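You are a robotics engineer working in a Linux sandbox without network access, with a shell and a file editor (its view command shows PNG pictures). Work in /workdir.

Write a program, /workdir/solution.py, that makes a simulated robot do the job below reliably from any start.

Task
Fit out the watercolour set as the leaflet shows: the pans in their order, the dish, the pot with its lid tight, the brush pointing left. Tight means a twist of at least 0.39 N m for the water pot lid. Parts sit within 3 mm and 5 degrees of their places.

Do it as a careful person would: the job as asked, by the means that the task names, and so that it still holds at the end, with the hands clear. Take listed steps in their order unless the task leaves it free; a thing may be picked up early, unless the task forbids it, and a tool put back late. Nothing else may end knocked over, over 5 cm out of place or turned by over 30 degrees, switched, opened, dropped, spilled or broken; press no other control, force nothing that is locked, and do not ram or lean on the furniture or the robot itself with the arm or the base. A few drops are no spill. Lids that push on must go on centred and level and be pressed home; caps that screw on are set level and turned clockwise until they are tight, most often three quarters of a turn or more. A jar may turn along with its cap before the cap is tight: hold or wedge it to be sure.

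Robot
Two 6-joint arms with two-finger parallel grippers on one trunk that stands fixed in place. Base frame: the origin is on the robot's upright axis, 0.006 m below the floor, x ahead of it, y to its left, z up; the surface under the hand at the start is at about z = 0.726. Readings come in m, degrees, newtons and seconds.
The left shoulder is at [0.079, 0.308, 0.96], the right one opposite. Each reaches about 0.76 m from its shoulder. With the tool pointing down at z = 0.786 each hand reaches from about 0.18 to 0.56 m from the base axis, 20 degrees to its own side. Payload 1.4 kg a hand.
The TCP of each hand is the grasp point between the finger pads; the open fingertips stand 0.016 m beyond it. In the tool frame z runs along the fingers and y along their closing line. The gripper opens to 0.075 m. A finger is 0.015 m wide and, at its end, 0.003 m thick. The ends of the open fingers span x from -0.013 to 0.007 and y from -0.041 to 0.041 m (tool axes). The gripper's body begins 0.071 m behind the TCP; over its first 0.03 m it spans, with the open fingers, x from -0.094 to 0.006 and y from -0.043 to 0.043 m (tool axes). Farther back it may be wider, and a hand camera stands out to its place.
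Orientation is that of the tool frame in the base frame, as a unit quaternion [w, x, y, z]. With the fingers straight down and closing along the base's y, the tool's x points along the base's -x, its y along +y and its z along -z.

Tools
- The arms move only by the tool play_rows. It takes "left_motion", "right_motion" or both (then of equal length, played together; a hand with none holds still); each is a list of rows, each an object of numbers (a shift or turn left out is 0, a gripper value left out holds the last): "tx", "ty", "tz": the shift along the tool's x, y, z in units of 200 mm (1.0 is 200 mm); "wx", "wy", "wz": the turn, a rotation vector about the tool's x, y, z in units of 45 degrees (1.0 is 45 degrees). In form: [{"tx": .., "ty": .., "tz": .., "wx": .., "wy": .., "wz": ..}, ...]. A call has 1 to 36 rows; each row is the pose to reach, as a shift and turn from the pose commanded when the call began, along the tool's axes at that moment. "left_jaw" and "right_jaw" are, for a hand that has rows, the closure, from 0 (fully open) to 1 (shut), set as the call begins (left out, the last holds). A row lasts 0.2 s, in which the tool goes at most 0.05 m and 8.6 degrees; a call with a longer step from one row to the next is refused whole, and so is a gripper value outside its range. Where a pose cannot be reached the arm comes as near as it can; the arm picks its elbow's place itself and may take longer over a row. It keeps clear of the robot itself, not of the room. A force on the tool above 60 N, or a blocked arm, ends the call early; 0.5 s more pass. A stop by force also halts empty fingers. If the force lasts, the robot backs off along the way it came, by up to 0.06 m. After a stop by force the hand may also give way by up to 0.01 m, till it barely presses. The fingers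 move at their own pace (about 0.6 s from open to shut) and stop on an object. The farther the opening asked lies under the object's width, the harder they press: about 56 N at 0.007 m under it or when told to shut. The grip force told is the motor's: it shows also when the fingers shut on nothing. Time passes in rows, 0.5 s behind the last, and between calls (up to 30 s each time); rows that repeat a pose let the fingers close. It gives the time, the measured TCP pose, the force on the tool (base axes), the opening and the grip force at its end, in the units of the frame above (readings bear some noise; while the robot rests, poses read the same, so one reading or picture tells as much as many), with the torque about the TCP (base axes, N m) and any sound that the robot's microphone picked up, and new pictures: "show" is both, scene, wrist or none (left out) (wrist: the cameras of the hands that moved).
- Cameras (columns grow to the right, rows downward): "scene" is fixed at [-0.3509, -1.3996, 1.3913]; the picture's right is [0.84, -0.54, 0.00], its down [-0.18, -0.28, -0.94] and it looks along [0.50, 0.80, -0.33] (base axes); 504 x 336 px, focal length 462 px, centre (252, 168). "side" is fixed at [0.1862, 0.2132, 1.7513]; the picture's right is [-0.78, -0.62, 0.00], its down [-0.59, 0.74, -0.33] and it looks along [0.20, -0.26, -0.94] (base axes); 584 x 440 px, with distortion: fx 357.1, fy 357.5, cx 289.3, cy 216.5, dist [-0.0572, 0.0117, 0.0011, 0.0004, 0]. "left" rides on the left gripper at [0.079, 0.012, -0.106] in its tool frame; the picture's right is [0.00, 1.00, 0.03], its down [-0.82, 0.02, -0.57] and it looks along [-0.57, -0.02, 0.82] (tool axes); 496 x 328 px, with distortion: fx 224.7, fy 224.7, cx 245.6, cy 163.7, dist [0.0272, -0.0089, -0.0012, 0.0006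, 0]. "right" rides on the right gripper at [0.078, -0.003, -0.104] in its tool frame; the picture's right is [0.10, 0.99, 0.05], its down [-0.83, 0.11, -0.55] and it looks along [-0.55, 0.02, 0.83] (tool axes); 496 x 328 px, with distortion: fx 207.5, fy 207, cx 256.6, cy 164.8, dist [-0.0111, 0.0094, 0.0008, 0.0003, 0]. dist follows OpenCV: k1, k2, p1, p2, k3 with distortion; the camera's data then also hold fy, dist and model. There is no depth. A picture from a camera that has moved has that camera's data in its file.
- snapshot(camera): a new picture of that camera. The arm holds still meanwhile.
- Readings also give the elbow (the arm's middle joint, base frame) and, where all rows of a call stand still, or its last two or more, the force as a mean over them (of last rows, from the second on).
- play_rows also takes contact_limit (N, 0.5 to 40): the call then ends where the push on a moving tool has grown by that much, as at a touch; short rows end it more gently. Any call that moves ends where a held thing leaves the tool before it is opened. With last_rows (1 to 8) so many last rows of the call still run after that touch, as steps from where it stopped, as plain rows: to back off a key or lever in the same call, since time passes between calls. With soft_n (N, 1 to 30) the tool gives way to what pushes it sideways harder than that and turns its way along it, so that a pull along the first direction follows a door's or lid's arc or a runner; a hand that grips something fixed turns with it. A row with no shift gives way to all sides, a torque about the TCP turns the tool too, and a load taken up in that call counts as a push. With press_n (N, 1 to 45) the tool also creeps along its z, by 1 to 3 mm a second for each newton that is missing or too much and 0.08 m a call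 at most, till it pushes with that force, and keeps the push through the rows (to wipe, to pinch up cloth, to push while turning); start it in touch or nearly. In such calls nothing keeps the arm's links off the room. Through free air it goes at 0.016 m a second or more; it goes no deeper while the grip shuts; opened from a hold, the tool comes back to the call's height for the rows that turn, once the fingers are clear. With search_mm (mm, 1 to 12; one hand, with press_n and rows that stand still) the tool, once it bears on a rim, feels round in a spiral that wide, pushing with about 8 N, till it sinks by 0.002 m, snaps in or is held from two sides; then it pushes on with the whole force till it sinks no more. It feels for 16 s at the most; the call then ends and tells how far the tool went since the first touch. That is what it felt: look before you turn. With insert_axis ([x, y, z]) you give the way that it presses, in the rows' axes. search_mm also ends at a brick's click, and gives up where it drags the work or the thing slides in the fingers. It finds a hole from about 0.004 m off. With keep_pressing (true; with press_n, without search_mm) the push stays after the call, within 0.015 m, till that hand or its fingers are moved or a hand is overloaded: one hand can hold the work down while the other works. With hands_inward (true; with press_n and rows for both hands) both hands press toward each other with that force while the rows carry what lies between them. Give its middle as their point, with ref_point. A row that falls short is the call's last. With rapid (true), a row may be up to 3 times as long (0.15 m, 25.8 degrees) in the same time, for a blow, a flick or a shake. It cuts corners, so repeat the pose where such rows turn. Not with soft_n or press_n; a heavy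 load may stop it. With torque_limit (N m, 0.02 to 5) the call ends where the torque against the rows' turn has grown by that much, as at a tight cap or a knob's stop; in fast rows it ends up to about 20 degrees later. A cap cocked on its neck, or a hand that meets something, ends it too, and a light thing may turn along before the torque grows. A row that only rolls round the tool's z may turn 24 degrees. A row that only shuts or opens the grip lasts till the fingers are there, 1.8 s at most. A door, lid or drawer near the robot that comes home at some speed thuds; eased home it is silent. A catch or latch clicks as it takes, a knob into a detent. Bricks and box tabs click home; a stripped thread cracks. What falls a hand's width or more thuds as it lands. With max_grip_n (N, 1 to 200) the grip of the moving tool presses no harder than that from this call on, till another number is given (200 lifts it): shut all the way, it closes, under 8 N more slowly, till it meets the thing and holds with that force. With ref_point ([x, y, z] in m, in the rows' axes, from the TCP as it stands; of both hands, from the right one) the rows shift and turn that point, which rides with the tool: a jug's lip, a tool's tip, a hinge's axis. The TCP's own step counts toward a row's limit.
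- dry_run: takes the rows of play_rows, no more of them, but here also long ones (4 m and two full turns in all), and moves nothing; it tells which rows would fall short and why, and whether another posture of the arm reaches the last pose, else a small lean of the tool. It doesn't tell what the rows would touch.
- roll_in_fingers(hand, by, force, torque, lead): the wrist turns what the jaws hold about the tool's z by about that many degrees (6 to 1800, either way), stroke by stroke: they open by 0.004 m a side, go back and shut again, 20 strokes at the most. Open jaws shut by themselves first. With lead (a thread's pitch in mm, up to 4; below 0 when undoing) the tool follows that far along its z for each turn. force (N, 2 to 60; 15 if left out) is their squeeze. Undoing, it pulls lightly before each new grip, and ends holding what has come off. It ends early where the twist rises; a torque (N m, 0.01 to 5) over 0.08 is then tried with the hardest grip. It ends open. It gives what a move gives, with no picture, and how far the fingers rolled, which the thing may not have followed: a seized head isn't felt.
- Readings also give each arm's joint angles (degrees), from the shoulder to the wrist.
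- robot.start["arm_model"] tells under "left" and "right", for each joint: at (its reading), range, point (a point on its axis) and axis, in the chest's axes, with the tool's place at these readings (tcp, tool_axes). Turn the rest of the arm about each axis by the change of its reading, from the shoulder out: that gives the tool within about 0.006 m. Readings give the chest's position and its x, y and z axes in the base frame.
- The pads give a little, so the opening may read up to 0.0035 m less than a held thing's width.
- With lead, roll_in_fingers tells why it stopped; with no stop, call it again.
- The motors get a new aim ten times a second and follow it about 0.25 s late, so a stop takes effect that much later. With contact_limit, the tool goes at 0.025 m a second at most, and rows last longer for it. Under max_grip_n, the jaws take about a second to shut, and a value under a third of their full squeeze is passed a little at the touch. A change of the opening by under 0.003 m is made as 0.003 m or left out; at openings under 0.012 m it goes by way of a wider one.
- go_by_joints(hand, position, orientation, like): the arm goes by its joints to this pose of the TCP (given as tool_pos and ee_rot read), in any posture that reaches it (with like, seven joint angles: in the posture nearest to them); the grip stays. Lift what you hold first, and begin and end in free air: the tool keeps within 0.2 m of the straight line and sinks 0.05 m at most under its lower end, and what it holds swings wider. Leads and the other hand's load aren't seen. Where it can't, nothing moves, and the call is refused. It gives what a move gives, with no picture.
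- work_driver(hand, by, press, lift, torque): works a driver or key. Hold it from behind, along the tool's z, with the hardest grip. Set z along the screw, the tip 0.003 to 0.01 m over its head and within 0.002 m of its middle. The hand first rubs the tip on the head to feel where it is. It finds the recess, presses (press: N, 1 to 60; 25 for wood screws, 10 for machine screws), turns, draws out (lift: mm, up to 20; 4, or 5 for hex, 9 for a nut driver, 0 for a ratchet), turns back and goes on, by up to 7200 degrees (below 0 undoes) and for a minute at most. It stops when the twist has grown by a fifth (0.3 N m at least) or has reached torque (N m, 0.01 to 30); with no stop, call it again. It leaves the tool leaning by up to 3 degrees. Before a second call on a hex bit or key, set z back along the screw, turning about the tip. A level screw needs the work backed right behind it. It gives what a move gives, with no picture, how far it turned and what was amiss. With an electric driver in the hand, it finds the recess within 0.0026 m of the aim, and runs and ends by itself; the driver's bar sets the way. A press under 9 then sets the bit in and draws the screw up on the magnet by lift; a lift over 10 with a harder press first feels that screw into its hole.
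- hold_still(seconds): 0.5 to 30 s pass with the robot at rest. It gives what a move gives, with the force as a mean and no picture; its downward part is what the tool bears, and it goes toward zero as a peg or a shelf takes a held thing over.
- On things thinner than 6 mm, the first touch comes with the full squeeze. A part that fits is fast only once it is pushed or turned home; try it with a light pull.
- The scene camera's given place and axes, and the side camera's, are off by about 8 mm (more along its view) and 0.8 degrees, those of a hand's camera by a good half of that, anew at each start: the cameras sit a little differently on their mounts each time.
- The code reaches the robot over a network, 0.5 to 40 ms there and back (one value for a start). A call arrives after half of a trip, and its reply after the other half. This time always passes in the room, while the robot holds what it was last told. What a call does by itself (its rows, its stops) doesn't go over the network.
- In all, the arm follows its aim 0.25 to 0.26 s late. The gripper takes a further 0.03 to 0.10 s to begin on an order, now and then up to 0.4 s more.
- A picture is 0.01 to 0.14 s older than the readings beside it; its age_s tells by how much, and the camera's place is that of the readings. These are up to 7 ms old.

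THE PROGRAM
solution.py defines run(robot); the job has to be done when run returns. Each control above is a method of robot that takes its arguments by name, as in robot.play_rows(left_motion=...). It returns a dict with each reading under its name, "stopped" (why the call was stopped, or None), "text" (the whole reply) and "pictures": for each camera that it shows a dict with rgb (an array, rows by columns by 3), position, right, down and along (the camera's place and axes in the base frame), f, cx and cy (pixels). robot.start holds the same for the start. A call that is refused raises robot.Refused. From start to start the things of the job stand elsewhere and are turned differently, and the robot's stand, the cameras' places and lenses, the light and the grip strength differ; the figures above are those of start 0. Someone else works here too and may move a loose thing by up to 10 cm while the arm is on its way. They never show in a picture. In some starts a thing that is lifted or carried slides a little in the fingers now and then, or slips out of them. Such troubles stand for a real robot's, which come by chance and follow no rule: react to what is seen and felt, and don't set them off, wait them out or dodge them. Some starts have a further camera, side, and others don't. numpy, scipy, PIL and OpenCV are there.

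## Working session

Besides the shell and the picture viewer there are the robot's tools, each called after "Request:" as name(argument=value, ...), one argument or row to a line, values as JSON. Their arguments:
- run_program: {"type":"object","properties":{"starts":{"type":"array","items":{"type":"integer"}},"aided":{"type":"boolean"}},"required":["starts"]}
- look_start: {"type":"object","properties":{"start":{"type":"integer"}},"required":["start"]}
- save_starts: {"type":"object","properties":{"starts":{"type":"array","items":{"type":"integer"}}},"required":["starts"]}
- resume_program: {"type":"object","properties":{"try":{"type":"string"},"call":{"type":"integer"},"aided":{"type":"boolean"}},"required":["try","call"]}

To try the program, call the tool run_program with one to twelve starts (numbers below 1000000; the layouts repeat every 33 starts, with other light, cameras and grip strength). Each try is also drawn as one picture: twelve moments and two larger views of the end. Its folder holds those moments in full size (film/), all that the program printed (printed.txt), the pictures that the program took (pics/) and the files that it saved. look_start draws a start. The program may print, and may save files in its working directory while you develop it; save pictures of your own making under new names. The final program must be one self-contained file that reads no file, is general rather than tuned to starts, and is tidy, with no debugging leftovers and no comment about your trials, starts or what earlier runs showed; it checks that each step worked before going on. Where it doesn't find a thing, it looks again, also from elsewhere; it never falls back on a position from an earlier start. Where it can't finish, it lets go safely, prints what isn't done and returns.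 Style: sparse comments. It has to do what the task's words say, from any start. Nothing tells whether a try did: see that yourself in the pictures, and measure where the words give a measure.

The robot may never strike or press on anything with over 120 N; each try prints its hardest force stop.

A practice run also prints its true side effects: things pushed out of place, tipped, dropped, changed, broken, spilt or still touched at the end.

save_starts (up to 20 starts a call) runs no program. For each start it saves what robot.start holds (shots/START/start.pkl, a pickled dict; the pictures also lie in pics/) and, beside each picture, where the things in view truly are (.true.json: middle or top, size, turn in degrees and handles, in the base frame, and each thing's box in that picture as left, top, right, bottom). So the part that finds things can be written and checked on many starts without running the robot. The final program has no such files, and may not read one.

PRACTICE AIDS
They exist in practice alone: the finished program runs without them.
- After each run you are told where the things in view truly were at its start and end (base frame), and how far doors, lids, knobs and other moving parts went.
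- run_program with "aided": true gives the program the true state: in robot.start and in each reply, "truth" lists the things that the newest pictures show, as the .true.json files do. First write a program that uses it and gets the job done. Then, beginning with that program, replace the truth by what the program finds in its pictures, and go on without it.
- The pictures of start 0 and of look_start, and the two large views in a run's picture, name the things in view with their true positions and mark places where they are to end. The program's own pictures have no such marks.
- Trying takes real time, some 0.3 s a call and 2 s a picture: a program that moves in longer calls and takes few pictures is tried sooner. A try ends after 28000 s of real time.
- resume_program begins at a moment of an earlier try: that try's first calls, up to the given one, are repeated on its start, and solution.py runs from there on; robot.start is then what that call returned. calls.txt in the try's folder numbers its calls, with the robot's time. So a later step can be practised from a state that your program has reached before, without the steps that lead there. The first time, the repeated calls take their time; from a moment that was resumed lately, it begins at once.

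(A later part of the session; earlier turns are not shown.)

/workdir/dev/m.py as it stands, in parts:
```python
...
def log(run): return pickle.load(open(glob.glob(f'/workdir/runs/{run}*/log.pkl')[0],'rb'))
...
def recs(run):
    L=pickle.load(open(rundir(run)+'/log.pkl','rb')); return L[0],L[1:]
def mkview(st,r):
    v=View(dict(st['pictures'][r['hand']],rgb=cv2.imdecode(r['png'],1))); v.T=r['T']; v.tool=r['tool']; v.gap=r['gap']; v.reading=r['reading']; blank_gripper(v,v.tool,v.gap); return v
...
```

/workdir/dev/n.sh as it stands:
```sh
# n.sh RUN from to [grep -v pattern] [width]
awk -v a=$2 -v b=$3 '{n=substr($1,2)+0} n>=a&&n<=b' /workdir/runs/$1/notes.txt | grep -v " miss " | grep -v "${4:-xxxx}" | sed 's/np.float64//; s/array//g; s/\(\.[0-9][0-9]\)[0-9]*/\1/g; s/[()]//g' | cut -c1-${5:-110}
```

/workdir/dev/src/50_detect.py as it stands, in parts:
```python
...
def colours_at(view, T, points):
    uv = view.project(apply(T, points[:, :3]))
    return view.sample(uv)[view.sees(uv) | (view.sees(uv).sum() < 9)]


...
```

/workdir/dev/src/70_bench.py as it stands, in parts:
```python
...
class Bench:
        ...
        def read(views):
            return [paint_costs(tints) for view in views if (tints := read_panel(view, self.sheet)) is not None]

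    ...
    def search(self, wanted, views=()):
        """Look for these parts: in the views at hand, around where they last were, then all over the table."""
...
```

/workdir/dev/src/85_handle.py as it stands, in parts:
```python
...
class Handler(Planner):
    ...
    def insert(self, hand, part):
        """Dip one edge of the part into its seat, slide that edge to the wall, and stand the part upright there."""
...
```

```bash
cd /workdir/dev; cat src/80_plan.py src/85_handle.py
```

```text
# ---------------------------------------------------------------- choosing grips

HAND_OVER = 1.5  # what it costs to put a part down on the way and take it anew


class Planner(Bench):
    def effort(self, hand, tool, opening, boxes, care):
        """How awkward it is to work with the tool in this pose; infinite if it can't be done."""
        room = hand.room(tool, opening)
        if room < -0.5 * DEG:
            return np.inf
        body = hand.body(opening)
        boxes = [box for box in boxes if norm(box[0][:3, 3] - tool[:3, 3]) < norm(box[1]) + 0.24]
        free = clearance(apply(tool, body), boxes, 0.05 * norm((body - TIP) * [1, 0, 1]))
        if free < -5 * MM:
            return np.inf
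        sight = np.arccos(unit(tool[:3, :3] @ (hand.mount[:3, 3] - TIP))[2])
        hidden = clearance(apply(tool, np.linspace(hand.mount[:3, 3], TIP, 12)[:-3]), boxes) < 5 * MM
        cramped = room < (2 + 3 * care) * DEG or free < -1.5 * MM
        return (max(1 - room / (14 * DEG), 0) ** 2 + 0.4 * max(1 - free / (1.5 * MM), 0) ** 2
                + (care * max(sight - 50 * DEG, 0) / (20 * DEG)) ** 2 + 3 * hidden + 6 * cramped)

    def easiest(self, hand, part, grip, T, care=0.5):
        """The least effort, and the tool pose for it, with which the hand holds the part at T."""
        boxes = self.boxes(part, *hand.carried)
        opening = grip.opening if care < 1 else grip.width + 4 * MM
        tools = [T @ S @ grip.T for S in part.turns()]
        return min(((self.effort(hand, tool, opening, boxes, care), tool) for tool in tools), key=lambda e: e[0])

    def target(self, part):
        """Where the part is let go over its seat."""
        return self.holder @ part.seat(self.k, -part.sunk(self.k))

    def free_spots(self, part):
        """Poses in which the part stands level and clear of all else, each with its cost."""
        boxes = self.boxes(part)[2:]
        radius = norm(part.half) * self.k if part.period else part.half[0] * self.k
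        for x, y in itertools.product(np.arange(-0.275, 0.1, 0.03), np.arange(-0.27, 0.34, 0.03)):
            p = apply(self.board, (x, y, 0))
            p[2] = self.ground(p) + part.height * self.k
            free = clearance(p - EZ * (part.height - 10) * self.k, boxes) - radius
            if abs(self.on_board(p)) > radius + 0.012 and free > 0.018 and p[0] > 0.25:
                yield shift(p), 0.3 * max(1 - free / 0.05, 0)

    def stopover(self, part, holds):
        """The cheapest spot to stand the part on that suits all these pairs of hand and grip."""
        def handy(spot):
            return spot[1] + sum(20 * (norm(spot[0][:2, 3] - hand.chain.base[:2]) - 0.36
                                       - 0.2 * np.sin(slope(grip.T))) ** 2 for hand, grip in holds)

        best = np.inf, None
        for n, (spot, cost) in enumerate(sorted(self.free_spots(part), key=handy)):
            if n >= 8 and best[1] is not None:
                break
            for yaw in np.arange(0, part.period or 0.1, 22.5 * DEG):
                total, T = cost, spot @ turn(EZ * yaw)
                for hand, grip in holds:
                    total += self.easiest(hand, part, grip, T)[0] if total < best[0] else 0
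                best = min(best, (total, T), key=lambda b: b[0])
        return best

    def ways_home(self, part):
        """All pairs of hand and grip, and what it costs to seat the part with each, or to turn a fallen one up."""
        holds = [(hand, grip) for hand in self.hands for grip in part.grips(self.k)]
        if part is not part.upright:
            return holds, np.array([norm(part.T[:3, 3] - hand.chain.base) if grip.neat else np.inf for hand, grip in holds])
        return holds, np.array([self.easiest(hand, part, grip, self.target(part), 1)[0] + grip.cost / 2
                                if grip.neat else np.inf for hand, grip in holds])

    def plan(self, part):
        """Hand, grip and tool pose for taking the part, and a spot to stand it on if it can't go straight home."""
        holds, put = self.ways_home(part)
        takes = [self.easiest(hand, part, grip, part.T) for hand, grip in holds]
        take = np.array([takes[i][0] + grip.cost / 2 + 0.4 * part.failed_holds.count(i) for i, (_, grip) in enumerate(holds)])
        i = np.argmin(take + put)
        best = take[i] + put[i], i, None
        for i, j in itertools.product(np.argsort(take)[:3], np.argsort(put)[:3]):
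            if take[i] + put[j] + HAND_OVER < best[0] - (0.6 if best[2] is not None else 0):
                cost, spot = self.stopover(part, [holds[i], holds[j]])
                best = min(best, (take[i] + put[j] + HAND_OVER + cost / 2, i, spot), key=lambda b: b[0])
        cost, i, spot = best
        if cost == np.inf:
            raise Trouble("no way to bring the %s to its place" % part.name)
        note('plan', part.name, cost, take[i], put[i], put.min(), holds[i][0].name, 'pitch', 180 - slope(holds[i][1].T) / DEG, 'width', holds[i][1].width * 1000, spot is not None and spot[:3, 3] * 1000)
        part.last_hold = i
        return *holds[i], takes[i][1], spot
# ---------------------------------------------------------------- taking and putting

SWEEPS = (1, 1.15, 1.35)  # how widely each attempt slides a part into its seat


def within(d, across, height, degrees):
    return norm(d[:2]) < across * MM and abs(d[2]) < height * MM and norm(d[3:]) < degrees * DEG


def across_sight(view, A, B):
    """How far two poses lie apart across the line of sight, where a picture is exact, and along it."""
    sight, d = unit(A[:3, 3] - view.T[:3, 3]), B[:3, 3] - A[:3, 3]
    return norm(np.cross(d, sight)), d @ sight


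def bettered(fit, others):
    """The fit, unless one of the others is plainly closer."""
    other = closest(others)
    return other if other.closeness * min(other.count, 30) > (fit.closeness + 0.06) * min(fit.count, 30) else fit


def way_out(tool):
    """Upward, within the plane between the jaws."""
    return unit(EZ - tool[2, 1] * tool[:3, 1])


class Handler(Planner):
    def set_holder(self, T):
        self.holder = T
        for part in self.parts:
            if part.home is not None:
                part.T = T @ part.home

    def follow_holder(self, view):
        free = view.free.copy()
        for part in self.parts:
            if part.T is not None and part.home is None and self.on_holder(part.T[:3, 3]) > -0.02:
                blank(view, apply(part.T, part.points(self.k)))
        fit = bettered(self.fit_holder(view, 0), [self.fit_holder(view)])
        if fit.support < 0.8:
            fit = bettered(fit, [self.fit_holder(view, 18 * MM, np.arange(-6, 7, 2) * DEG)])
        if fit.support < 0.74:
            fit = bettered(fit, [self.fit_holder(view, 16 * MM, higher=z * MM) for z in (-12, -8, -4, 4, 8, 12)])
        view.free = free
        note('holder', fit.support, fit.least, fit.count, gap_between(self.holder, fit.T) / U)
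        if fit.support < (0.42 if within(gap_between(self.holder, fit.T), 4, 3, 1.5) else 0.58) or fit.count < 30:
            raise Trouble("the holder isn't where it was")
        self.set_holder(fit.T)

    def tilted(self, view, part, shape, fit):
        """The best fit with the tilt set free. A held part can only turn about the closing line."""
        fits = [fit_pose(view, shape, fit.T, spread(part.give, part.play), reaches=(5, 4, 3, 2, 1.5))]
        if fit.support < 0.78:
            tilts = np.vstack([ring((0, 0, 0), a, ANY, n)[:, :3] for a, n in ((15, 6), (30, 10))]) * (part.play > 1)
            if self.holding(part):
                tilts = np.outer((-30, -20, -10, 10, 20, 30), view.tool[:3, 1] @ part.T[:3, :3])
            fits += [fit_pose(view, shape, part.T @ turn(tilt * DEG), spread(part.give, part.play / 2), 0.01, plane=view.T)
                     for tilt in tilts]
        return closest([fit] + [f for f in fits if f.support > 0.7 and f.least > 0.5
                                and unit(apply(inv(f.T), view.T[:3, 3]))[2] > 0.15])

    def match(self, view, part, edges_of, search):
        def shape(eye):
            model = edges_of(eye, self.k)
            P = apply(part.T, model[:, :3])
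            return model[(self.on_holder(P) < 0) | (apply(inv(self.holder), P)[:, 2] > 2.5 * MM)]

        held = self.holding(part)
        turns = np.array([0, -3, 3, -6, 6]) * DEG if part.period and search > 5 * MM else (0,)
        fit, *others = [fit_pose(view, shape, part.T, spread(part.give, part.play * EZ + 0.03), reach, turns, plane=plane)
                        for reach, plane in [(0, view.T), (search, view.T)] + [(search, np.eye(4))] * (not held)]
        fit = bettered(fit, others) if held else closest([fit] + others)
        loose = fit if part is self.brush else self.tilted(view, part, shape, fit)
        note(part.name, fit.support, fit.least, fit.count, gap_between(part.T, fit.T) / U, 'loose', loose.closeness - fit.closeness, slope(inv(fit.T) @ loose.T) / DEG)
        # A fit that leaps may have caught the next edge along.
        doubt = 0.16 + 0.03 * bool(held) * np.clip(across_sight(view, fit.T, loose.T)[0] / MM - 2, 0, 6)
        return loose if slope(inv(fit.T) @ loose.T) > 3 * DEG and loose.closeness > fit.closeness + doubt else fit

    def follow(self, view, part, search, trust=1.0):
        """Bring the part's pose up to date. A change along the line of sight counts only as far as it is trusted."""
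        fit = Fit(part.T)
        for shape in part.shapes():
            if fit.support < 0.75 or fit.least < 0.35:
                fit = max(fit, self.match(view, part, shape, search), key=lambda f: f.support + f.least + 0.1 * (f is fit))
        if fit.support < 0.55 or fit.count < 20 or fit.least < 0.35 and part is not self.brush:
            note('UNSEEN', part.name)
            raise Trouble("the %s isn't where it was" % part.name)
        across, along = across_sight(view, part.T, fit.T)
        if slope(inv(fit.T) @ part.T) > 2.5 * DEG:
            part.T = fit.T
        elif trust or across > 0.7 * MM:
            most = across + trust * abs(along)
            part.T = shift(unit(part.T[:3, 3] - view.T[:3, 3]) * (np.clip(along, -most, most) - along)) @ fit.T

    def watch(self, hand, part, search=5 * MM, trust=0.3):
        """Look at the part. A held one that can't be made out counts as unmoved while the fingers feel it."""
        view = hand.look()
        if part not in hand.carried:
            self.follow(view, part, search, trust)
        elif hand.gap < 6 * MM:
            raise Trouble("the %s slipped out" % part.name)
        else:
            part.T = view.tool @ hand.carried[part]
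            with contextlib.suppress(Trouble):
                self.follow(view, part, search, trust)
            hand.carried[part] = inv(view.tool) @ part.T
        return view

    def take(self, part):
        """Pick the part up. Returns the spot to stand it on if it can't go straight home."""
        for _ in range(3):
            hand, grip, tool, spot = self.plan(part)
            planned, hold = part.T, inv(part.T) @ tool
            self.travel(hand, hand.raised(tool, 0.05 + part.bite * MM), OPEN)
            self.watch(hand, part, 18 * MM, 1.0)
            if within(gap_between(planned, part.T), 8, 8, 5):
                break
        self.close_on(hand, part, hold, grip)
        hand.step(EZ * 0.026, 4 * MM)
        self.watch(hand, part, 8 * MM)
        return spot

    def close_on(self, hand, part, hold, grip, from_above=True):
        def goal(above):
            return hand.raised(shift(way_out(part.T @ hold) * above * MM) @ part.T @ hold, 0)

        for above, height in [(part.bite + 10, 4)] * from_above + [(0, 1.3)]:
            # With the jaws one over the other, a run-up would bring the lower one against the part.
            go = hand.move if above or abs(goal(0)[2, 1]) < 0.35 else hand.creep
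            for _ in range(5):
                go(goal(above), opening=grip.opening)
                with contextlib.suppress(() if above and part.failures < 3 else Trouble):
                    self.watch(hand, part)
                d = gap_between(hand.T, goal(above))
                note('reach', above, d / U)
                if within(d, 2.5, height, 2):
                    break
                if part is self.brush and not above and d[2] < -3.5 * MM:  # the fingertips have met the ground
                    hold = inv(part.T) @ shift(0, 0, 0.5 * MM - d[2]) @ part.T @ hold
            if not within(d, 6, 4, 6):
                raise Trouble("the %s is out of reach" % part.name)
        self.on_rests &= part is not self.brush
        hand.set_jaw(0, 5, max_grip_n=part.squeeze)
        note('gap', hand.gap * 1000, grip.width * 1000)
        if abs(hand.gap - grip.width + 1.5 * MM) > 3.5 * MM:
            raise Trouble("the fingers missed the %s" % part.name)
        hand.carried[part], part.home, part.taken_from = part.clamped(inv(hand.T) @ part.T), None, part.T

    def let_go(self, hand, part):
        part.T = hand.T @ hand.carried[part]
        hand.carried.clear()
        hand.set_jaw(hand.gap + 7 * MM, 4)
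        hand.step(way_out(hand.T) * (part.bite + 10) * MM, 4 * MM)
        hand.step(EZ * 0.025, 0.01)
        boxes = self.boxes(part)
        hand.set_jaw(next((gap for gap in (OPEN, 0.055) if clearance(apply(hand.T, hand.body(gap)), boxes) > 4 * MM), hand.gap))

    def as_held(self, hand, part):
        return Grip(inv(hand.carried[part]), hand.gap, 0, 3 * MM)

    def stand(self, hand, part, spot=None):
        """Stand the part on the spot, or on another if the hand can't reach that one as it holds the part."""
        held = self.as_held(hand, part)
        if spot is None or self.easiest(hand, part, held, spot)[0] > 5:
            holds, costs = self.ways_home(part)
            found = (self.stopover(part, [(hand, held)] + after)[1] for after in ([holds[costs.argmin()]], []))
            spot = next((T for T in found if T is not None), None)
            if spot is None:
                raise Trouble("there is no room to put the %s down" % part.name)
        tool = self.easiest(hand, part, held, spot)[1]
        spot = tool @ hand.carried[part]
        self.travel(hand, hand.raised(tool, 0.012))
        self.watch(hand, part, 8 * MM)
        tool = spot @ inv(hand.carried[part])
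        hand.move(shift(0, 0, 6 * MM) @ tool)
        hand.creep(shift(0, 0, -MM) @ tool)
        self.let_go(hand, part)
        part.T = part.upright.T = levelled(part.T)

    def turn_up(self, fallen):
        """Give a fallen part a quarter turn, or first lay it where that can be done."""
        spot = self.take(fallen)
        hand, part = self.holding(fallen), fallen
        if spot is None:
            hold = min((hand.carried[fallen] @ S @ fallen.quarter(self.k) for S in fallen.turns()), key=lambda T: T[2, 2])
            part = fallen.upright.as_it_lies = fallen.righted
            hand.carried, part.T = {part: hold}, hand.T @ hold
        self.stand(hand, part, spot)

    def look_down(self, hand, part):
        """See the held part and the holder below it. Under the lid, see whether the pot stands or has come along."""
        view = self.watch(hand, part, 8 * MM)
        self.follow_holder(view)
        if part not in (self.lid, self.jar):
            return

        def wall(T, depth):
            toward = unit(apply(inv(T), view.T[:3, 3]) * [1, 1, 0])
            return np.median(redness(colours_at(view, T, (toward * POT_R - np.outer(depth + np.arange(8), EZ)) * self.k)))

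        seat = self.holder @ self.pot.seat(self.k)
        blank(view, apply(part.T, self.lid.points(self.k)))
        fit = fit_pose(view, lambda eye: pot_shape(eye, self.k), seat, spread(3, 1), 4 * MM)
        stands = fit.support - 0.4 * wall(seat, 24) > 0.77
        note('stands', part.name, fit.support, wall(seat, 24), wall(part.T, 30))
        if part is self.jar and stands:
            self.parts[9:10], self.snug, self.tight = [self.pot, self.lid], False, False
            self.pot.T, self.pot.home, self.lid.T, self.lid.home = seat, self.pot.seat(self.k), part.T, None
            hand.carried[self.lid] = hand.carried.pop(part)
            raise Trouble("the lid hasn't caught the thread")
        if part is self.lid and not stands:
            self.pot.home = None
            if wall(part.T, 30) < 0.05:
                self.parts[9:11], self.jar.T, self.jar.home = [self.jar], part.T, None
                hand.carried[self.jar] = hand.carried.pop(part)
            raise Trouble("the pot has left its seat")

    def insert(self, hand, part):
        """Dip one edge of the part into its seat, slide that edge to the wall, and stand the part upright there."""
        k, sunk = self.k, part.sunk(self.k)
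        cost, tool = self.easiest(hand, part, self.as_held(hand, part), self.target(part), 1)
        if cost == np.inf:
            return False
        S, drift, ends = inv(self.target(part)) @ tool @ hand.carried[part], np.zeros(3), []

        def goal(entry, above, push=0.0, share=0.0):
            way, tilt = entry
            edge = part.low_edge(way, k)
            return (self.holder @ shift(-drift) @ part.seat(k, above) @ edge @ pose(rot(tilt * share), way * push * MM)
                    @ inv(edge) @ S @ inv(hand.carried[part]))

        def place(way=np.zeros(3)):
            """Where the foot, or its edge on that side, is as seen from the mouth of the seat."""
            edge = part.low_edge(way, k)
            return (inv(self.holder @ part.seat(k, 0) @ edge) @ hand.T @ hand.carried[part] @ inv(S) @ edge)[:3, 3]

        def look():
            self.follow_holder(self.watch(hand, part, trust=0))
            foot = shift(0, 0, -part.height * k); note('AT', gap_between(part.seat(k, 0) @ foot, inv(self.holder) @ part.T @ inv(S) @ foot) / U, 'F', hand.reply[hand.name + '_contact_force'])

        def sink(entry):
            for _ in range(5):
                before = place()[2]
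                hand.creep(goal(entry, max(before - (8 if before < -2.5 * MM else 4) * MM, -sunk - 0.7 * MM), part.push))
                note('sink', before * 1000, place()[2] * 1000)
                if not MM - sunk < place()[2] < before - MM:
                    break
            look()
            # Only a part that is in its seat stays in the same place whichever way it is pushed.
            caught = any(norm(place() - end) < 0.8 * MM and entry[0] @ way < -0.5 for way, end in ends)
            return place()[2] < (-0.7 * MM if caught else 2.2 * MM - 0.8 * sunk) and abs(place()[0]) < part.leeway * MM

        def stir(entry):
            """Move a round part that sticks in the mouth of its seat about, under a light push."""
            before, way = place()[2], self.holder[:3, :3] @ entry[0] * 4 * MM
            for aside in (-way, np.cross(EZ, way), np.cross(way, EZ), way):
                if place()[2] > before - 1.8 * MM:
                    hand.creep(shift(aside) @ goal(entry, max(before - 4 * MM, -sunk - 0.7 * MM)))

        def attempt(entry, hover, *path):
            for _ in range(5):
                hand.move(goal(entry, *hover))
                look()
                d = gap_between(hand.T, goal(entry, *hover))
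                if within(d, 1.3, 1.2, 1.2):
                    break
                if d[2] < -5.5 * MM:  # it rests on something
                    return False
            note('TRY', part.name, entry[0], 'off', gap_between(goal(entry, *hover), hand.T)[:3] @ self.holder[:3, :3] / MM)
            for stage in path:
                hand.creep(goal(entry, *stage))
                note('stage', gap_between(goal(entry, stage[0], 0, stage[2]), hand.T)[:3] @ self.holder[:3, :3] / MM, place(entry[0])[2] * 1000)
                if place(entry[0])[2] > min(stage[0] + 6.5 * MM, 2 * MM):
                    return False
            with contextlib.suppress(Trouble):
                done = sink(entry)
                # The holder may have tipped or slid under the first push.
                if not done and norm(place()[:2]) < 3.5 * MM:
                    if not part.period and place()[2] < -MM:
                        note('STIR')
                        stir(entry)
                    done = sink(entry)
                ends.append((entry[0], place()))
                if part is self.brush:  # its cradle doesn't guide it lengthwise
                    drift[0] += 0.6 * np.clip(place()[0], -3 * MM, 3 * MM)
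                return done

        boxes, entries = self.boxes(part), part.entries((inv(self.target(part)) @ tool @ hand.mount)[:3, 3])
        back = (inv(self.holder) @ self.holder_at_first @ part.seat(k) - part.seat(k))[:3, 3]
        efforts = [self.effort(hand, goal(entry, 0, 0, 1), hand.gap, boxes, 1) - entry[0] @ back / 0.03 for entry in entries]
        entries = [entries[i] for i in np.argsort(efforts) if efforts[i] <= min(efforts) + 4]
        note('entry', entries[0][0], cost, np.array(efforts))
        self.travel(hand, hand.raised(goal(entries[0], 0, 0, 1), 0.024))
        for n, (wide, path) in enumerate(zip(SWEEPS, part.paths)):
            entry = entries[(n + part.failures) % len(entries)]
            self.look_down(hand, part)
            at_rest = self.holder
            done = attempt(entry, *[(above * MM, push * wide, share) for above, push, share in path])
            self.set_holder(at_rest)
            note('DONE', done)
            if done:
                return True
            hand.step(EZ * (0.026 - min(place()[2], 0)), 3 * MM)
        self.look_down(hand, part)
        return False

    def check_seat(self, view, part):
        """Note where the part lies at its seat, and whether that is home."""
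        part.T, part.home = self.holder @ part.seat(self.k), None
        self.follow_holder(view)
        part.T = seat = self.holder @ part.seat(self.k)
        self.follow(view, part, 8 * MM)
        if part in self.pans:
            if not part.check(view, part.T, self.k):
                raise Trouble("the %s isn't in its pocket" % part.name)
            part.tints.append(tint_of(view, part.T, self.k))
        across, along = across_sight(view, seat, part.T)
        turned = min(norm(rotvec(inv(seat @ S) @ part.T) * (part.play > 1)) for S in part.turns())
        note('HOME', part.name, across * 1000, along * 1000, turned / DEG, gap_between(part.seat(self.k), inv(self.holder) @ part.T)[:3] * 1000)
        if part is self.brush:
            across, turned = max(across / 2.5, abs(apply(inv(seat), part.T[:3, 3])[0])), 2 * turned
        if across < 1.7 * MM and abs(along) < 0.028 * norm(seat[:3, 3] - view.T[:3, 3]) and turned < 4 * DEG:
            part.home = inv(self.holder) @ part.T

    def put(self, hand, part):
        if not self.insert(hand, part):
            self.stand(hand, part)
            raise Trouble("the %s doesn't go in" % part.name)
        self.let_go(hand, part)
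        self.check_seat(hand.look(), part)
```

```bash
cd /workdir/dev; cat sm.py | cut -c1-220; sh n.sh 034_start104 82 125 'stage\|reach' 150 | head -50; python3 sm.py 0 034_104:46,47,49,50,57,64,69,74,79
```

```text
# sm.py half RUN:idx,idx RUN:idx ... -> a.png  (final pose of followed parts)
from m import *
z=int(sys.argv[1]); o=[]
for a in sys.argv[2:]:
    run,idx=a.split(':'); run=run.replace('_','_start'); I=[]
    for t in idx.split(','):
        q=[int(x) for x in t.split('-')]; I+=range(q[0],q[-1]+1)
    st,L=recs(run)
    class R: start=st
    b=Job(R)
    for i in I:
        r=L[i]; v=mkview(st,r); mk=[]; tag=''
        for f in r.get('follow',[]):
            p=[p for p in b.parts+[b.jar] if p.name==f['name']][0]
            uv,_,seen=drawn(v,p.shape(apply(inv(f['T']),v.T[:3,3]),r['k']),f['T']); mk.append((uv[seen][::2],(0,255,0)))
            tr=[t for t in r['reply'].get('truth',[])+r.get('truth',[]) if t['name'].endswith(p.name.replace(' pan',' paint pan').replace('closed ',''))]
            tag=' est%.0f'%(slope(f['T'])/DEG)+(' true%d'%tr[-1]['tilt'] if tr else '')
        o.append(label(zoom(v.rgb,v.project(apply(v.tool,[0,0,0.016])),(z,z*0.75),160/z,mk) if z else zoom(v.rgb,(248,150),(248,150),0.75,mk),'%s %d%s'%(run.split('start')[1],i,r['hand'][0])+tag))
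save('a',grid(o,min(5,len(o))))
#82 yellow pan 0.39 0.38 44 [ 5.45 6.28 -0.02 -3.32 -3.73 -5.9 ] loose 0 0
#82 yellow pan 0.36 0.00 32 [ -7.7 -11.01 10.86 0.07 0.08 0.13] loose 0 0
#82 UNSEEN yellow pan
#82 TROUBLE there is no room to put the yellow pan down
#83 TROUBLE there is no room to put the yellow pan down
#85 yellow pan 0.37 0.34 37 [ 1.27 -0.32 5.06 2.95 3.32 5.2 ] loose 0 0
#85 yellow pan 0.51 0.24 71 [-6.54 -5.41 -8.84 3.32 3.74 5.86] loose 0 0
#85 UNSEEN yellow pan
#85 TROUBLE there is no room to put the yellow pan down
#86 TROUBLE there is no room to put the yellow pan down
#88 yellow pan 0.42 0.41 47 [ 5.32 6.34 0.04 -3.39 -3.81 -5.99] loose 0 0
#88 yellow pan 0.50 0.24 74 [-6.29 -6.75 -8.18 1.82 2.05 3.21] loose 0 0
#88 UNSEEN yellow pan
#88 TROUBLE there is no room to put the yellow pan down
#89 TROUBLE there is no room to put the yellow pan down
#89 CALL 536 play_rows None heard: thud
#89 plan orange pan 11.5 9.81 inf 0.03 left pitch 36 width 41.3 [269.26 -51.28 730.61]
#90 orange pan 1 0.99 124 [2.28 2.11 1.11 0. 0. 0.27] loose 0 8.54e-07
#91 orange pan 1 0.99 124 [ 0.46 -0.25 0.14 0. 0. 0.49] loose 0.00 1.23
#92 orange pan 0.98 0.95 122 [-0.11 0.3 -0.08 0. 0. -0.34] loose 0.00 1.89
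#92 gap 40.3 41.3
#93 orange pan 1 0.99 120 [ 0.17 0.1 -0.11 0. 0. -0.32] loose 0 8.54e-07
#94 orange pan 0.98 0.95 118 [-0.14 0.03 0.4 -0. -0. 0.33] loose 0 0
#94 plan orange pan 0.06 0.03 0.03 0.03 left pitch 10 width 41.3 False
#95 orange pan 1 0.99 119 [-1.46 0.62 -3.85 0. -0. 0.05] loose 0.00 1.26
#96 orange pan 1 0.99 119 [ 1.12 0.34 1.45 0. -0. 0.07] loose 0.03 2.03
#97 orange pan 1 0.99 119 [ 1.07 0.81 -0.09 0. -0. -0.12] loose 0.06 1.6
#97 gap 40.3 41.3
#98 orange pan 1 0.99 107 [-0.02 -0.15 0.53 0. -0. 0.22] loose 0.08 1.89
#98 entry [ 1 -1 0] 0.12 [ 0.08 0.2 -0.01 0.03]
#99 orange pan 1 0.99 106 [-0.06 -0.14 -0.61 0.03 0.08 -0.37] loose 0.1 2.69
#99 holder 0.77 0.65 273 [-2.69 -0.48 -1.99 -0.04 0.89 0.05]
#100 orange pan 1 0.99 107 [ 0.03 -0.18 -0.4 0. -0. 0.03] loose 0.11 2.84
#100 holder 0.76 0.62 241 [ 0.51 2.88 1.32 -0.01 -0.87 0.4 ]
#100 AT [ 3.33 2.86 6.92 6.47 10.73 -0.49] F [-6.3, 2.1, 1.3]
#101 orange pan 1 0.99 106 [ 0. -0.08 -0.21 0.03 0.06 -0.29] loose 0.14 3.02
#101 holder 0.86 0.78 269 [-0.49 -0.59 -0.11 0.06 0.1 -0.13]
#101 AT [-1.83 1.15 9.06 6.94 11.04 0.26] F [-1.5, 0.4, 1.6]
#101 TRY orange pan [ 1 -1 0] off [-0.09 -0.7 0.05]
#101 sink -4.11 -4.22
#102 orange pan 1 0.99 86 [-0.02 -0.8 -0.7 0. 0. 0.05] loose 0.11 2.46
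#102 holder 0.80 0.74 305 [-1.07 -1.76 0.43 -0.34 0.19 0.24]
#102 AT [-0.64 -0.12 -4.02 -0.01 0.58 -0.21] F [-6.5, 0.6, 2.0]
#102 DONE True
#103 holder 0.77 0.66 353 [-0.62 0.83 2.99 -0.34 -0.8 0.59]
#103 orange pan 0.95 0.91 90 [-0.44 -1.26 -1.67 0. 0. -0.12] loose 0.08 2.14
#103 HOME orange pan 0.42 2.09 0.11 [ 1.16 -0.63 -1.68]
#103 plan red pan 0.03 0.00 0.03 0.03 left pitch 10 width 41.3 False
#104 red pan 0.89 0.78 107 [ 0.4 1.78 -2.94 0. -0. 0.05] loose 0 0
#105 red pan 0.99 0.98 118 [ 0.19 -0.98 0.45 0. -0. -0.49] loose 0.00 0.92Traceback (most recent call last):
  File "/workdir/dev/sm.py", line 14, in <module>
    p=[p for p in b.parts+[b.jar] if p.name==f['name']][0]
      ~~~~~~~~~~~~~~~~~~~~~~~~~~~~~~~~~~~~~~~~~~~~~~~~~^^^
IndexError: list index out of range
```

View /workdir/dev/a.png

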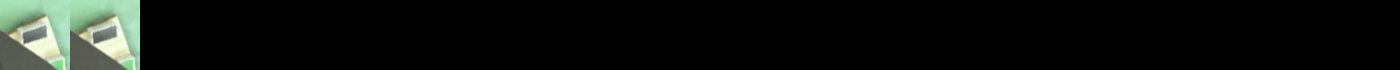

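```bash
cd /workdir/dev; sed -i "s/p=\[p for p in b.parts+\[b.jar\] if p.name==f\['name'\]\]\[0\]/p=[p for p in b.parts+[b.jar]+[x for q in b.parts for x in q.falls] if p.name==f['name']][0]/" sm.py; sed -i 's/min(5,len(o))/min(4,len(o))/' sm.py; python3 sm.py 60 034_104:46,47,48,49,50,53,56,57,59,61,63,64,70,72,73,74,75,78,79,82
```

```text
(no output)
```

View /workdir/dev/a.png

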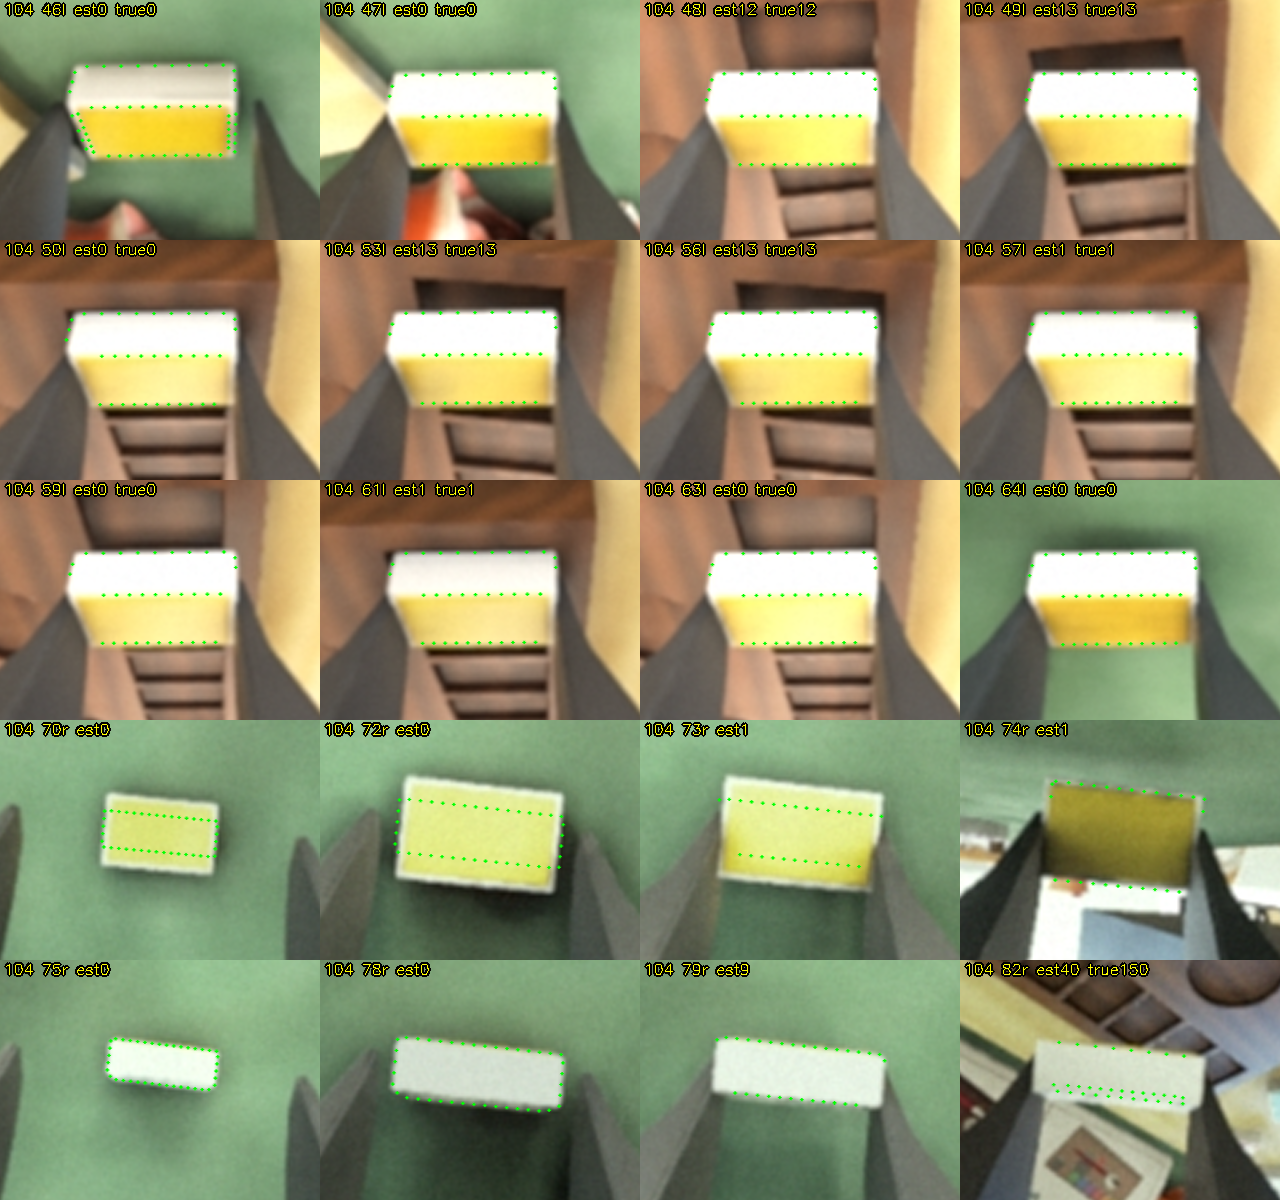

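```bash
cd /workdir/dev; sed -n 207,305p src/70_bench.py; sed -n 118,158p src/50_detect.py; python3 /tmp/t34.py 034_start104 2>&1 | cut -c1-170 | head -14; python3 sm.py 0 034_104:65-70
```

```text
    def groups(self, views, samples, anywhere):
        """Sightings of parts like these, gathered by place: (weight, pose, tint), the best supported first."""
        def possible(view, p):
            return ((anywhere or self.on_holder(p) < 0.01) and norm(p[:2] - self.board[:2, 3]) < 0.62
                    and clearance(np.linspace(p, view.T[:3, 3], 20), leaflet) > -0.01)

        seen, leaflet = [], self.boxes()[3:4]
        levels = [self.table + 6 * MM] + [self.holder[2, 3] - 3 * MM] * anywhere
        for n, (view, part) in enumerate(itertools.product(views, samples)):
            if part not in view.found:
                view.found[part] = [fit for z in levels for fit in sightings(view, part, z, self.k, possible)]
                if n % 20 == 19:
                    view.hand.play([view.hand.command])
            for fit in view.found[part]:
                p, behind = (view.on_plane(view.project(fit.T[:3, 3]), self.level(part, fit.T[:3, 3]) - z) for z in (0, 0.012))
                if possible(view, p) and abs(fit.T[2, 3] - p[2]) < 0.02:
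                    weight = (fit.support * fit.least) ** 2 * min(1.5, (0.3 / norm(p - view.T[:3, 3])) ** 2)
                    seen.append((weight, pose(rot(EZ * heading(fit.T)), p), tint_of(view, fit.T, self.k), view.hand, behind))
        main = max(self.hands, key=lambda hand: sum(s[0] for s in seen if s[3] is hand))
        groups, out = [], []
        for s in sorted(seen, key=lambda s: -s[0]):
            group = next((g for g in groups if norm(g[0][1][:2, 3] - s[1][:2, 3]) < 0.024), None)
            groups.append([s]) if group is None else group.append(s)
        for group in sorted(groups, key=lambda g: -sum(s[0] for s in g)):
            # The shaded wall of a part can pass for another part in front of it.
            group = [s for s in group if all(norm(s[4][:2] - T[:2, 3]) > 0.014 for _, T, _ in out)]
            if group:
                weights = np.array([s[0] for s in group])
                T = pose(group[0][1], np.average([s[1][:3, 3] for s in group], 0, weights ** 3))
                # Glare only ever adds white, so the deeper tints are the truer ones.
                plain = [s for s in group if s[3] is main and norm(s[1][:3, 3] - T[:3, 3]) < 0.01] or group
                tints = sorted((s[2] for s in plain), key=min)
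                out.append((weights.sum(), T, np.median(tints[:len(tints) // 2 + 1], 0)))
        return out

    def assign(self, views, wanted, anywhere, last=False):
        """Set the poses of the wanted parts from the views. Returns those that weren't plainly found.

        As a last resort a faint sighting will do, or a stray pan of any colour."""
        found = []
        for kin, samples in [(self.pans, self.pan_samples)] + [([part], [part]) for part in self.parts[8:]]:
            if not set(kin) & set(wanted):
                continue
            groups = [g for g in self.groups(views, samples, anywhere) if g[0] > 0.8]
            cost = np.full((len(kin), len(groups) + len(kin)), 0.8)
            for (i, part), (j, (weight, T, tint)) in itertools.product(enumerate(kin), enumerate(groups)):
                unlike = (kin is self.pans) * paint_costs([tint])[i, 0]
                cost[i, j] = 0.6 / (1 + weight) + (0.6 * np.tanh(unlike / 0.6) if last else unlike)
                if part not in wanted and part.T is not None:
                    stayed = norm(part.T[:2, 3] - T[:2, 3]) < 0.018
                    cost[i, j] += -1 if stayed else 0.08 + (part.home is not None)
                elif kin is self.pans and is_white(tint):  # paint in glare, unless the pan may have fallen on its face
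                    cost[i, j] += weight < 3 or part.taken_from is not None or part.failures > 2
            for i, j in zip(*linear_sum_assignment(cost)):
                if j < len(groups) and kin[i] in wanted:
                    kin[i].T, kin[i].as_it_lies = groups[j][1], kin[i]
                    found += [kin[i]] * bool(last or groups[j][0] > 0.8 * len(samples))
                    note('assign', kin[i].name, cost[i, j], (groups[j][0], groups[j][1][:3, 3] * 1000, groups[j][2]))
        return [part for part in wanted if part not in found]

    def lies_fallen(self, views, part):
        """Whether the views show the part fallen over; if so, note how. The view most from its side tells which way round."""
        others = [other.T[:2, 3] for other in self.parts if other is not part and other.T is not None]
        seen = [(weight, T, fallen) for fallen in part.falls for weight, T, _ in self.groups(views, [fallen], True)
                if all(norm(T[:2, 3] - p) > 0.012 for p in others)]
        weight, T, fallen = max(seen, key=lambda s: s[0], default=(0, None, None))
        note('fallen', part.name, weight, fallen and (fallen.height, T[:3, 3] * 1000, heading(T) / DEG))
        if weight < 1.5:
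            return False
        ways = [fit.T[:3, 0] * unit(apply(inv(fit.T), view.T[:3, 3]))[0] ** 4
                for view in views for fit in view.found[fallen] if norm(fit.T[:2, 3] - T[:2, 3]) < 0.024]
        part.as_it_lies = fallen
        part.T = fallen.T = T @ turn(EZ * np.pi * (sum(way @ T[:3, 0] for way in ways) < 0))
        return True

    def nearest_hand(self, p):
        return min(self.hands, key=lambda hand: norm(p[:2] - hand.chain.base[:2]) - bool(hand.carried))

    def search(self, wanted, views=()):
        """Look for these parts: in the views at hand, around where they last were, then all over the table."""
        views, anew, rounds, anywhere = list(views), [], [], not views
        missing = self.assign(views, wanted, anywhere)
        for p in (np.r_[part.T[:2, 3], self.board[2, 3] + 0.02] for part in missing if part.T is not None):
            hand = self.nearest_hand(p)
            rounds.insert(0, (hand, [hand.aimed(p, 0.24, roll) for roll in (-60, -20, 20, 60)]))
            rounds.append((hand, [hand.aimed(q, 0.2) for q in ring(p, 0.1, ANY, 6)[:, :3] if q[0] > 0.22]))
        hands = self.hands if set(missing) & set(self.pans) else self.hands[::-1]
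        rounds += [(hand, [hand.polar(*outlook) for outlook in tour]) for tour in (WIDE, LOW) for hand in hands]
        for n, (hand, poses) in enumerate(rounds, 1):
            if missing:
                anew += self.tour(hand, poses)
                missing = [part for part in self.assign(views + anew, wanted, anywhere, n == len(rounds))
                           if not self.lies_fallen(anew, part)]
        for part in missing:
            part.failures += 2
        if missing:
            raise Trouble("not found: " + ", ".join(part.name for part in missing))
    rim = colours_at(view, T, rectangle((0, 0, 0), PAN_X - 0.5, PAN_Y - 0.5, ANY, 3) * k).min(1) / view.white
    dim, bright = np.percentile(rim, (25, 65))
    if paint.std(0).mean() < 0.05:
        return bright > 0.5
    smooth, strong = np.median(np.abs(np.diff(paint, axis=0)).mean(1)) < 0.025, np.median(np.ptp(paint, axis=1)) > 0.17
    return smooth and bright > 0.65 and dim > max(0.4, np.median(paint.min(1)) + (0.06 if strong else 0.35))


def looks_like_dish(view, T, k):
    glaze = colours_at(view, T, np.vstack([ring((0, 0, 0), r, ANY, 16) for r in (6, 15, 24)]) * k)
    return np.percentile(glaze.min(1), 15) > 0.4 * view.white and np.median(glaze.min(1) / glaze.max(1)) > 0.74


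def is_white(tint):
    return tint.min() > max(0.76 * tint.max(), 0.55)


def is_teal(red, green, blue):
    return min(green, blue) > 1.25 * red + 4 and 0.65 < (blue + 3) / (green + 3) < 1.5


def looks_like_pot(view, T, k):
    return is_teal(*np.median(colours_at(view, T, np.vstack([ring((0, 0, z), 10, ANY, 16) for z in (0, -20)]) * k), 0))


def looks_like_lid(view, T, k):
    top = colours_at(view, T, np.vstack([ring((0, 0, 0), r, ANY, 16) for r in (6, 15)]) * k)
    return top.std(0).mean() < 0.05 * view.white and np.ptp(top.mean(0)) < 0.3 * top.mean() + 6


def looks_like_brush(view, T, k):
    handle, hair = [colours_at(view, T, line(a * EX, b * EX, EY, ANY, 1.5) * k) for a, b in ((-28, 80), (-84, -68))]
    hair = np.median(hair, 0)
    return np.percentile(redness(handle), 20) > max(0.25, redness(hair)) and hair.mean() < 0.55 * view.white


PAINTS = {"yellow": (1.0, 0.92, 0.38), "orange": (0.98, 0.62, 0.3), "red": (0.88, 0.22, 0.24),
          "purple": (0.6, 0.28, 0.74), "blue": (0.22, 0.4, 0.82), "green": (0.3, 0.7, 0.35),
          "brown": (0.58, 0.34, 0.23), "black": (0.25, 0.25, 0.25)}


104 #51 yello l p20 w41 (1 -1) off 1 -0 -1 -2 -2 -2 0 1 2 est -1.7 2.4 1.8 r1 0 0 true 0.5 1.7 10 t0/0 y1 
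104 #58 yello l p20 w41 (1 1) off 1 1 -2 -3 -2 -3 -1 0 0 est -1.6 0.7 0.0 r-0 1 0 true 0.4 0.7 10 t1/0 y0 
104 #62 yello l p20 w41 (-1 -1) off 0 -1 -3 -2 -3 -1 0 1 est -1.0 2.9 0.7 r1 -0 -0 true 1.4 3.6 10 t1/0 y0 
104 #153 black l p20 w41 (1 -1) off 1 0 -3 -5 -2 -3 -1 -1 1 est -0.8 3.4 0.1 r0 -0 0 true -0.1 2.9 10 t1/0 y1 
104 #175 dish r p10 w41 (1 1) off 1 -0 -4 -4 -5 -4 -4 est -9.0 5.1 15.0 r-1 13 0 true 0.5 0.7 7 t0/0 y-14 
104 #177 dish r p10 w41 (1 1) off 1 -0 -4 -4 -5 -4 -4 est -9.2 3.1 15.3 r-2 13 0 true 0.5 0.7 7 t0/0 y-14 
104 #179 dish r p10 w41 (1 1) off 1 -0 -4 -4 -5 -4 -4 est -9.9 3.7 15.1 r-2 13 0 true 0.5 0.7 7 t0/0 y-14 
104 #193 dish l p10 w41 (1 1) off 1 -0 -4 -4 -5 -4 -4 est 1.7 -2.4 17.4 r10 -2 -0 true 0.5 0.7 7 t0/0 y-14 
104 #195 dish l p10 w41 (1 1) off 1 -0 -4 -4 -5 -4 -4 est 0.4 9.6 14.8 r12 -1 0 true 0.5 0.7 7 t0/0 y-14 
104 #197 dish l p10 w41 (1 1) off 1 -0 -4 -4 -5 -4 -4 est 0.6 12.2 13.9 r13 -1 0 true 0.7 1.7 7 t0/0 y-14 
104 #211 dish l p10 w41 (1 1) off 1 -0 -4 -4 -5 -4 -4 est 0.2 -3.2 17.3 r10 -1 -0 true 0.7 1.7 7 t0/0 y-14 
104 #213 dish l p10 w41 (1 1) off 1 -0 -4 -4 -5 -4 -4 est 0.2 10.1 14.6 r12 -0 0 true 0.7 1.7 7 t0/0 y-14 
104 #215 dish l p10 w41 (1 1) off 1 -0 -4 -4 -5 -4 -4 est 0.1 10.5 14.4 r12 -1 0 true 1.5 0.6 7 t0/0 y-14 
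104 #233 pot l p20 w41 (0 -1) off 2 13 -2 -3 -3 -2 est 1.2 17.4 10.5 r13 4 0 true 2.1 11.4 37 t13/0 y73 (hover)
```

View /workdir/dev/a.png

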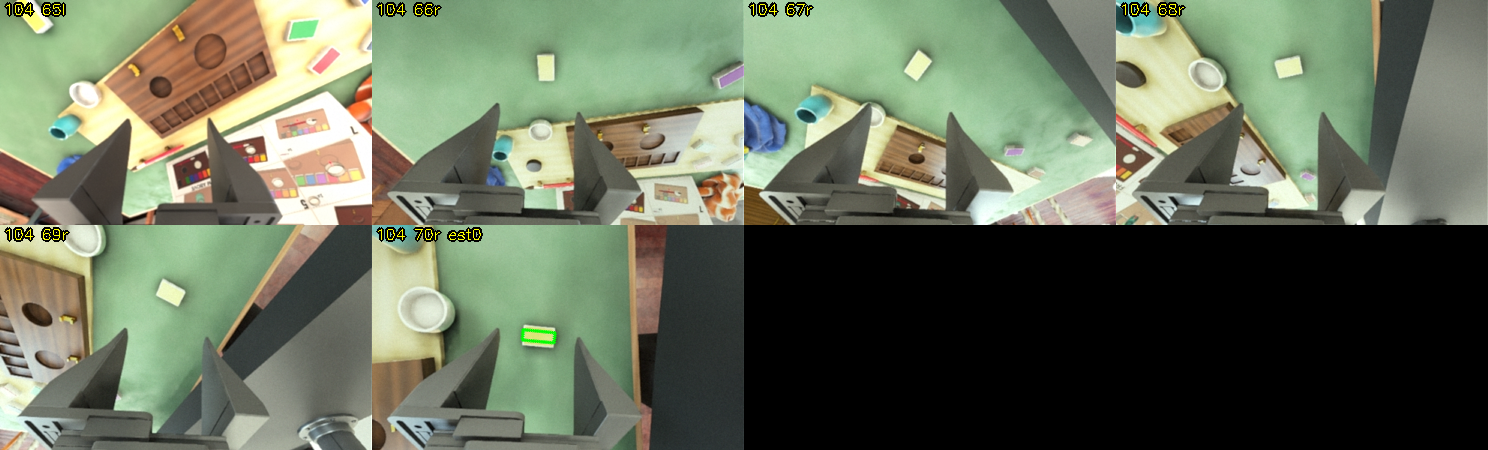

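```bash
cd /workdir/dev; grep -n "def aimed" -A12 src/60_hand.py | cut -c1-170; sed -n 8,31p src/70_bench.py; cat > /tmp/t41.py <<'E'
import re,glob,collections,numpy as np
C=collections.Counter()
for f in sorted(glob.glob('/workdir/runs/0[23]*/notes.txt')):
    if int(f.split('/')[3][:3])<26: continue
    seq=[];cur=None
    for l in open(f):
        if ' entry ' in l: seq=[];cur=None
        m=re.search(r'TRY (\w+) pan \[\s*(-?\d)\s+(-?\d)',l)
        if m: cur=(int(m[2]),int(m[3]))
        m=re.search(r'DONE (\w+)',l)
        if m:
            ok=m[1]=='True'
            if cur:
                rel=tuple(int(np.dot(cur,s)) if s else None for s in seq)
                C[(rel,ok)]+=1
            seq.append(cur);cur=None
for k in sorted(C,key=str): print(k,C[k])
E
python3 /tmp/t41.py
```

```text
89:    def aimed(self, target, distance, roll=0, pitch=0):
90-        """A pose from which the camera sees the target clear of the fingers, or None."""
91-        back = shift(-self.mount[:3, 3] - distance * unit([-0.3, 0, 0.95]))
92-        for more in (*range(0, 50, 5), *range(-5, -50, -5)):
93-            T = self.facing(target, (pitch + more) * DEG, roll * DEG) @ back
94-            eye = (T @ self.mount)[:2, 3]
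95-            clear = eye[0] > 0.16 and norm(eye - self.chain.base[:2]) > 0.13 and T[2, 3] > target[2] + 0.06
96-            if clear and self.room(T) > 5 * DEG:
97-                return T
98-        return None
99-
100-    def raised(self, T, by):
101-        """T lifted, and drawn in as far as the reach demands."""
WIDE = ((-38, 0.33, 0.87, 0), (-36, 0.46, 0.88, 10), (-22, 0.55, 0.88, 22), (0, 0.55, 0.88, 22), (16, 0.55, 0.88, 22),
        (32, 0.44, 0.88, 5), (40, 0.3, 0.87, 0), (0, 0.4, 0.86, 0), (0, 0.28, 0.86, -5))


class Bench:
    def __init__(self, robot):
        self.hands = [Hand(robot, name) for name in ("left", "right")]
        self.hands[1].partner, self.hands[0].partner = self.hands
        self.pans = [Pan(paint) for paint in PAINTS]
        self.pan_samples = self.pans[:1] + self.pans[3:5] + [PalePan("yellow")]
        self.dish, self.pot, self.lid, self.brush = Dish("dish"), Pot("pot"), Lid("lid"), Brush("brush")
        self.jar, self.snug, self.tight, self.on_rests = Jar("closed pot"), False, False, True
        self.parts = self.pans + [self.dish, self.pot, self.lid, self.brush]
        for pan in self.pans:
            UpturnedPan(FallenPan(pan, (PAN_Z / 2, PAN_Y, PAN_X)), (PAN_X, PAN_Y, PAN_Z / 2), (50, -36))
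            FallenPan(pan, (PAN_Z / 2, PAN_X, PAN_Y), yaw=np.pi / 2)
        for part, profile in ((self.pot, WHOLE_POT), (self.jar, WHOLE_JAR)):
            UpturnedPot(FallenPot(part, profile), (POT_R, POT_R, part.height / 2), (50, -36))
        self.holder, self.holder_at_first, self.board, self.k = None, None, None, MM

    @property
    def table(self):
        return self.board[2, 3] - BOARD_Z * self.k

((), False) 67
((), True) 439
((-2, 0), False) 2
((-2, 0), True) 1
((-2,), False) 4
((-2,), True) 12
((0, -2), False) 8
((0, -2), True) 1
((0, 0), False) 3
((0, 0), True) 1
((0,), False) 22
((0,), True) 27
((2, 0), False) 9
((2, 0), True) 1
```

```bash
cd /workdir/dev; grep -n "\.white\b" src/*.py | grep "white =\|white," | cut -c1-200; cat > /tmp/t42.py <<'E'
import sys,os; sys.path.insert(0,'/workdir/dev')
exec(open('/workdir/dev/m.py').read())
import subprocess
np.set_printoptions(precision=2,suppress=True)
fs=subprocess.getoutput("grep -l 'plan fallen [a-z]* pan' /workdir/runs/*/notes.txt").split()
for f in fs:
    run=f.split('/')[3]
    if not os.path.exists(os.path.dirname(f)+'/log.pkl'): continue
    st,L=recs(run); out=[]
    W={h:np.median([mkview(st,r).white for r in L[:14] if r['hand']==h] or [230]) for h in('left','right')}
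    for i,r in enumerate(L):
        for g in r.get('follow',[]):
            if g['name'].startswith('fallen') and g['name'].endswith('pan'):
                v=mkview(st,r); k=r['k']
                spots=np.array(list(itertools.product((-3,0,3),(-6,0,6),[9])))
                c=np.median(colours_at(v,g['T'],spots*k),0)/W[r['hand']]
                out.append('%d%s:%.2f/%.2f'%(i,g['name'][7],c.min()/c.max(),c.max()))
    print(run,' '.join(out))
E
python3 /tmp/t42.py | cut -c1-420
```

```text
src/10_geom.py:121:        self.white = np.percentile(self.rgb[::3, ::3].mean(2), 98)
src/60_hand.py:28:        self.carried, self.white, self.partner = {}, 230.0, None
src/60_hand.py:229:        self.white = np.median([v.white for v in views])
033_start67 114b:0.44/0.99 115b:0.57/0.87 116b:0.58/1.03 117b:0.57/0.93 118b:0.86/0.74 119b:0.84/0.67 120b:0.88/0.56 121b:0.98/1.15 122b:0.98/1.09 123b:0.98/1.15 124b:0.98/1.12 125b:0.98/1.04 126b:0.98/1.03 134b:0.96/1.15 135b:0.92/1.15 136b:0.97/1.15 137b:0.95/1.15 138b:0.66/0.56 139b:0.98/1.15 140b:0.96/1.15 141b:0.93/1.15 142b:0.93/1.10 143b:0.96/1.15 144b:0.93/1.10
034_start104 70y:0.53/1.00 71y:0.46/0.95 72y:0.59/1.05 73y:0.61/1.06 74y:0.38/0.48 75y:0.94/1.12 76y:0.95/1.12 77y:0.93/1.11 78y:0.93/0.98 79y:0.94/1.07
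```

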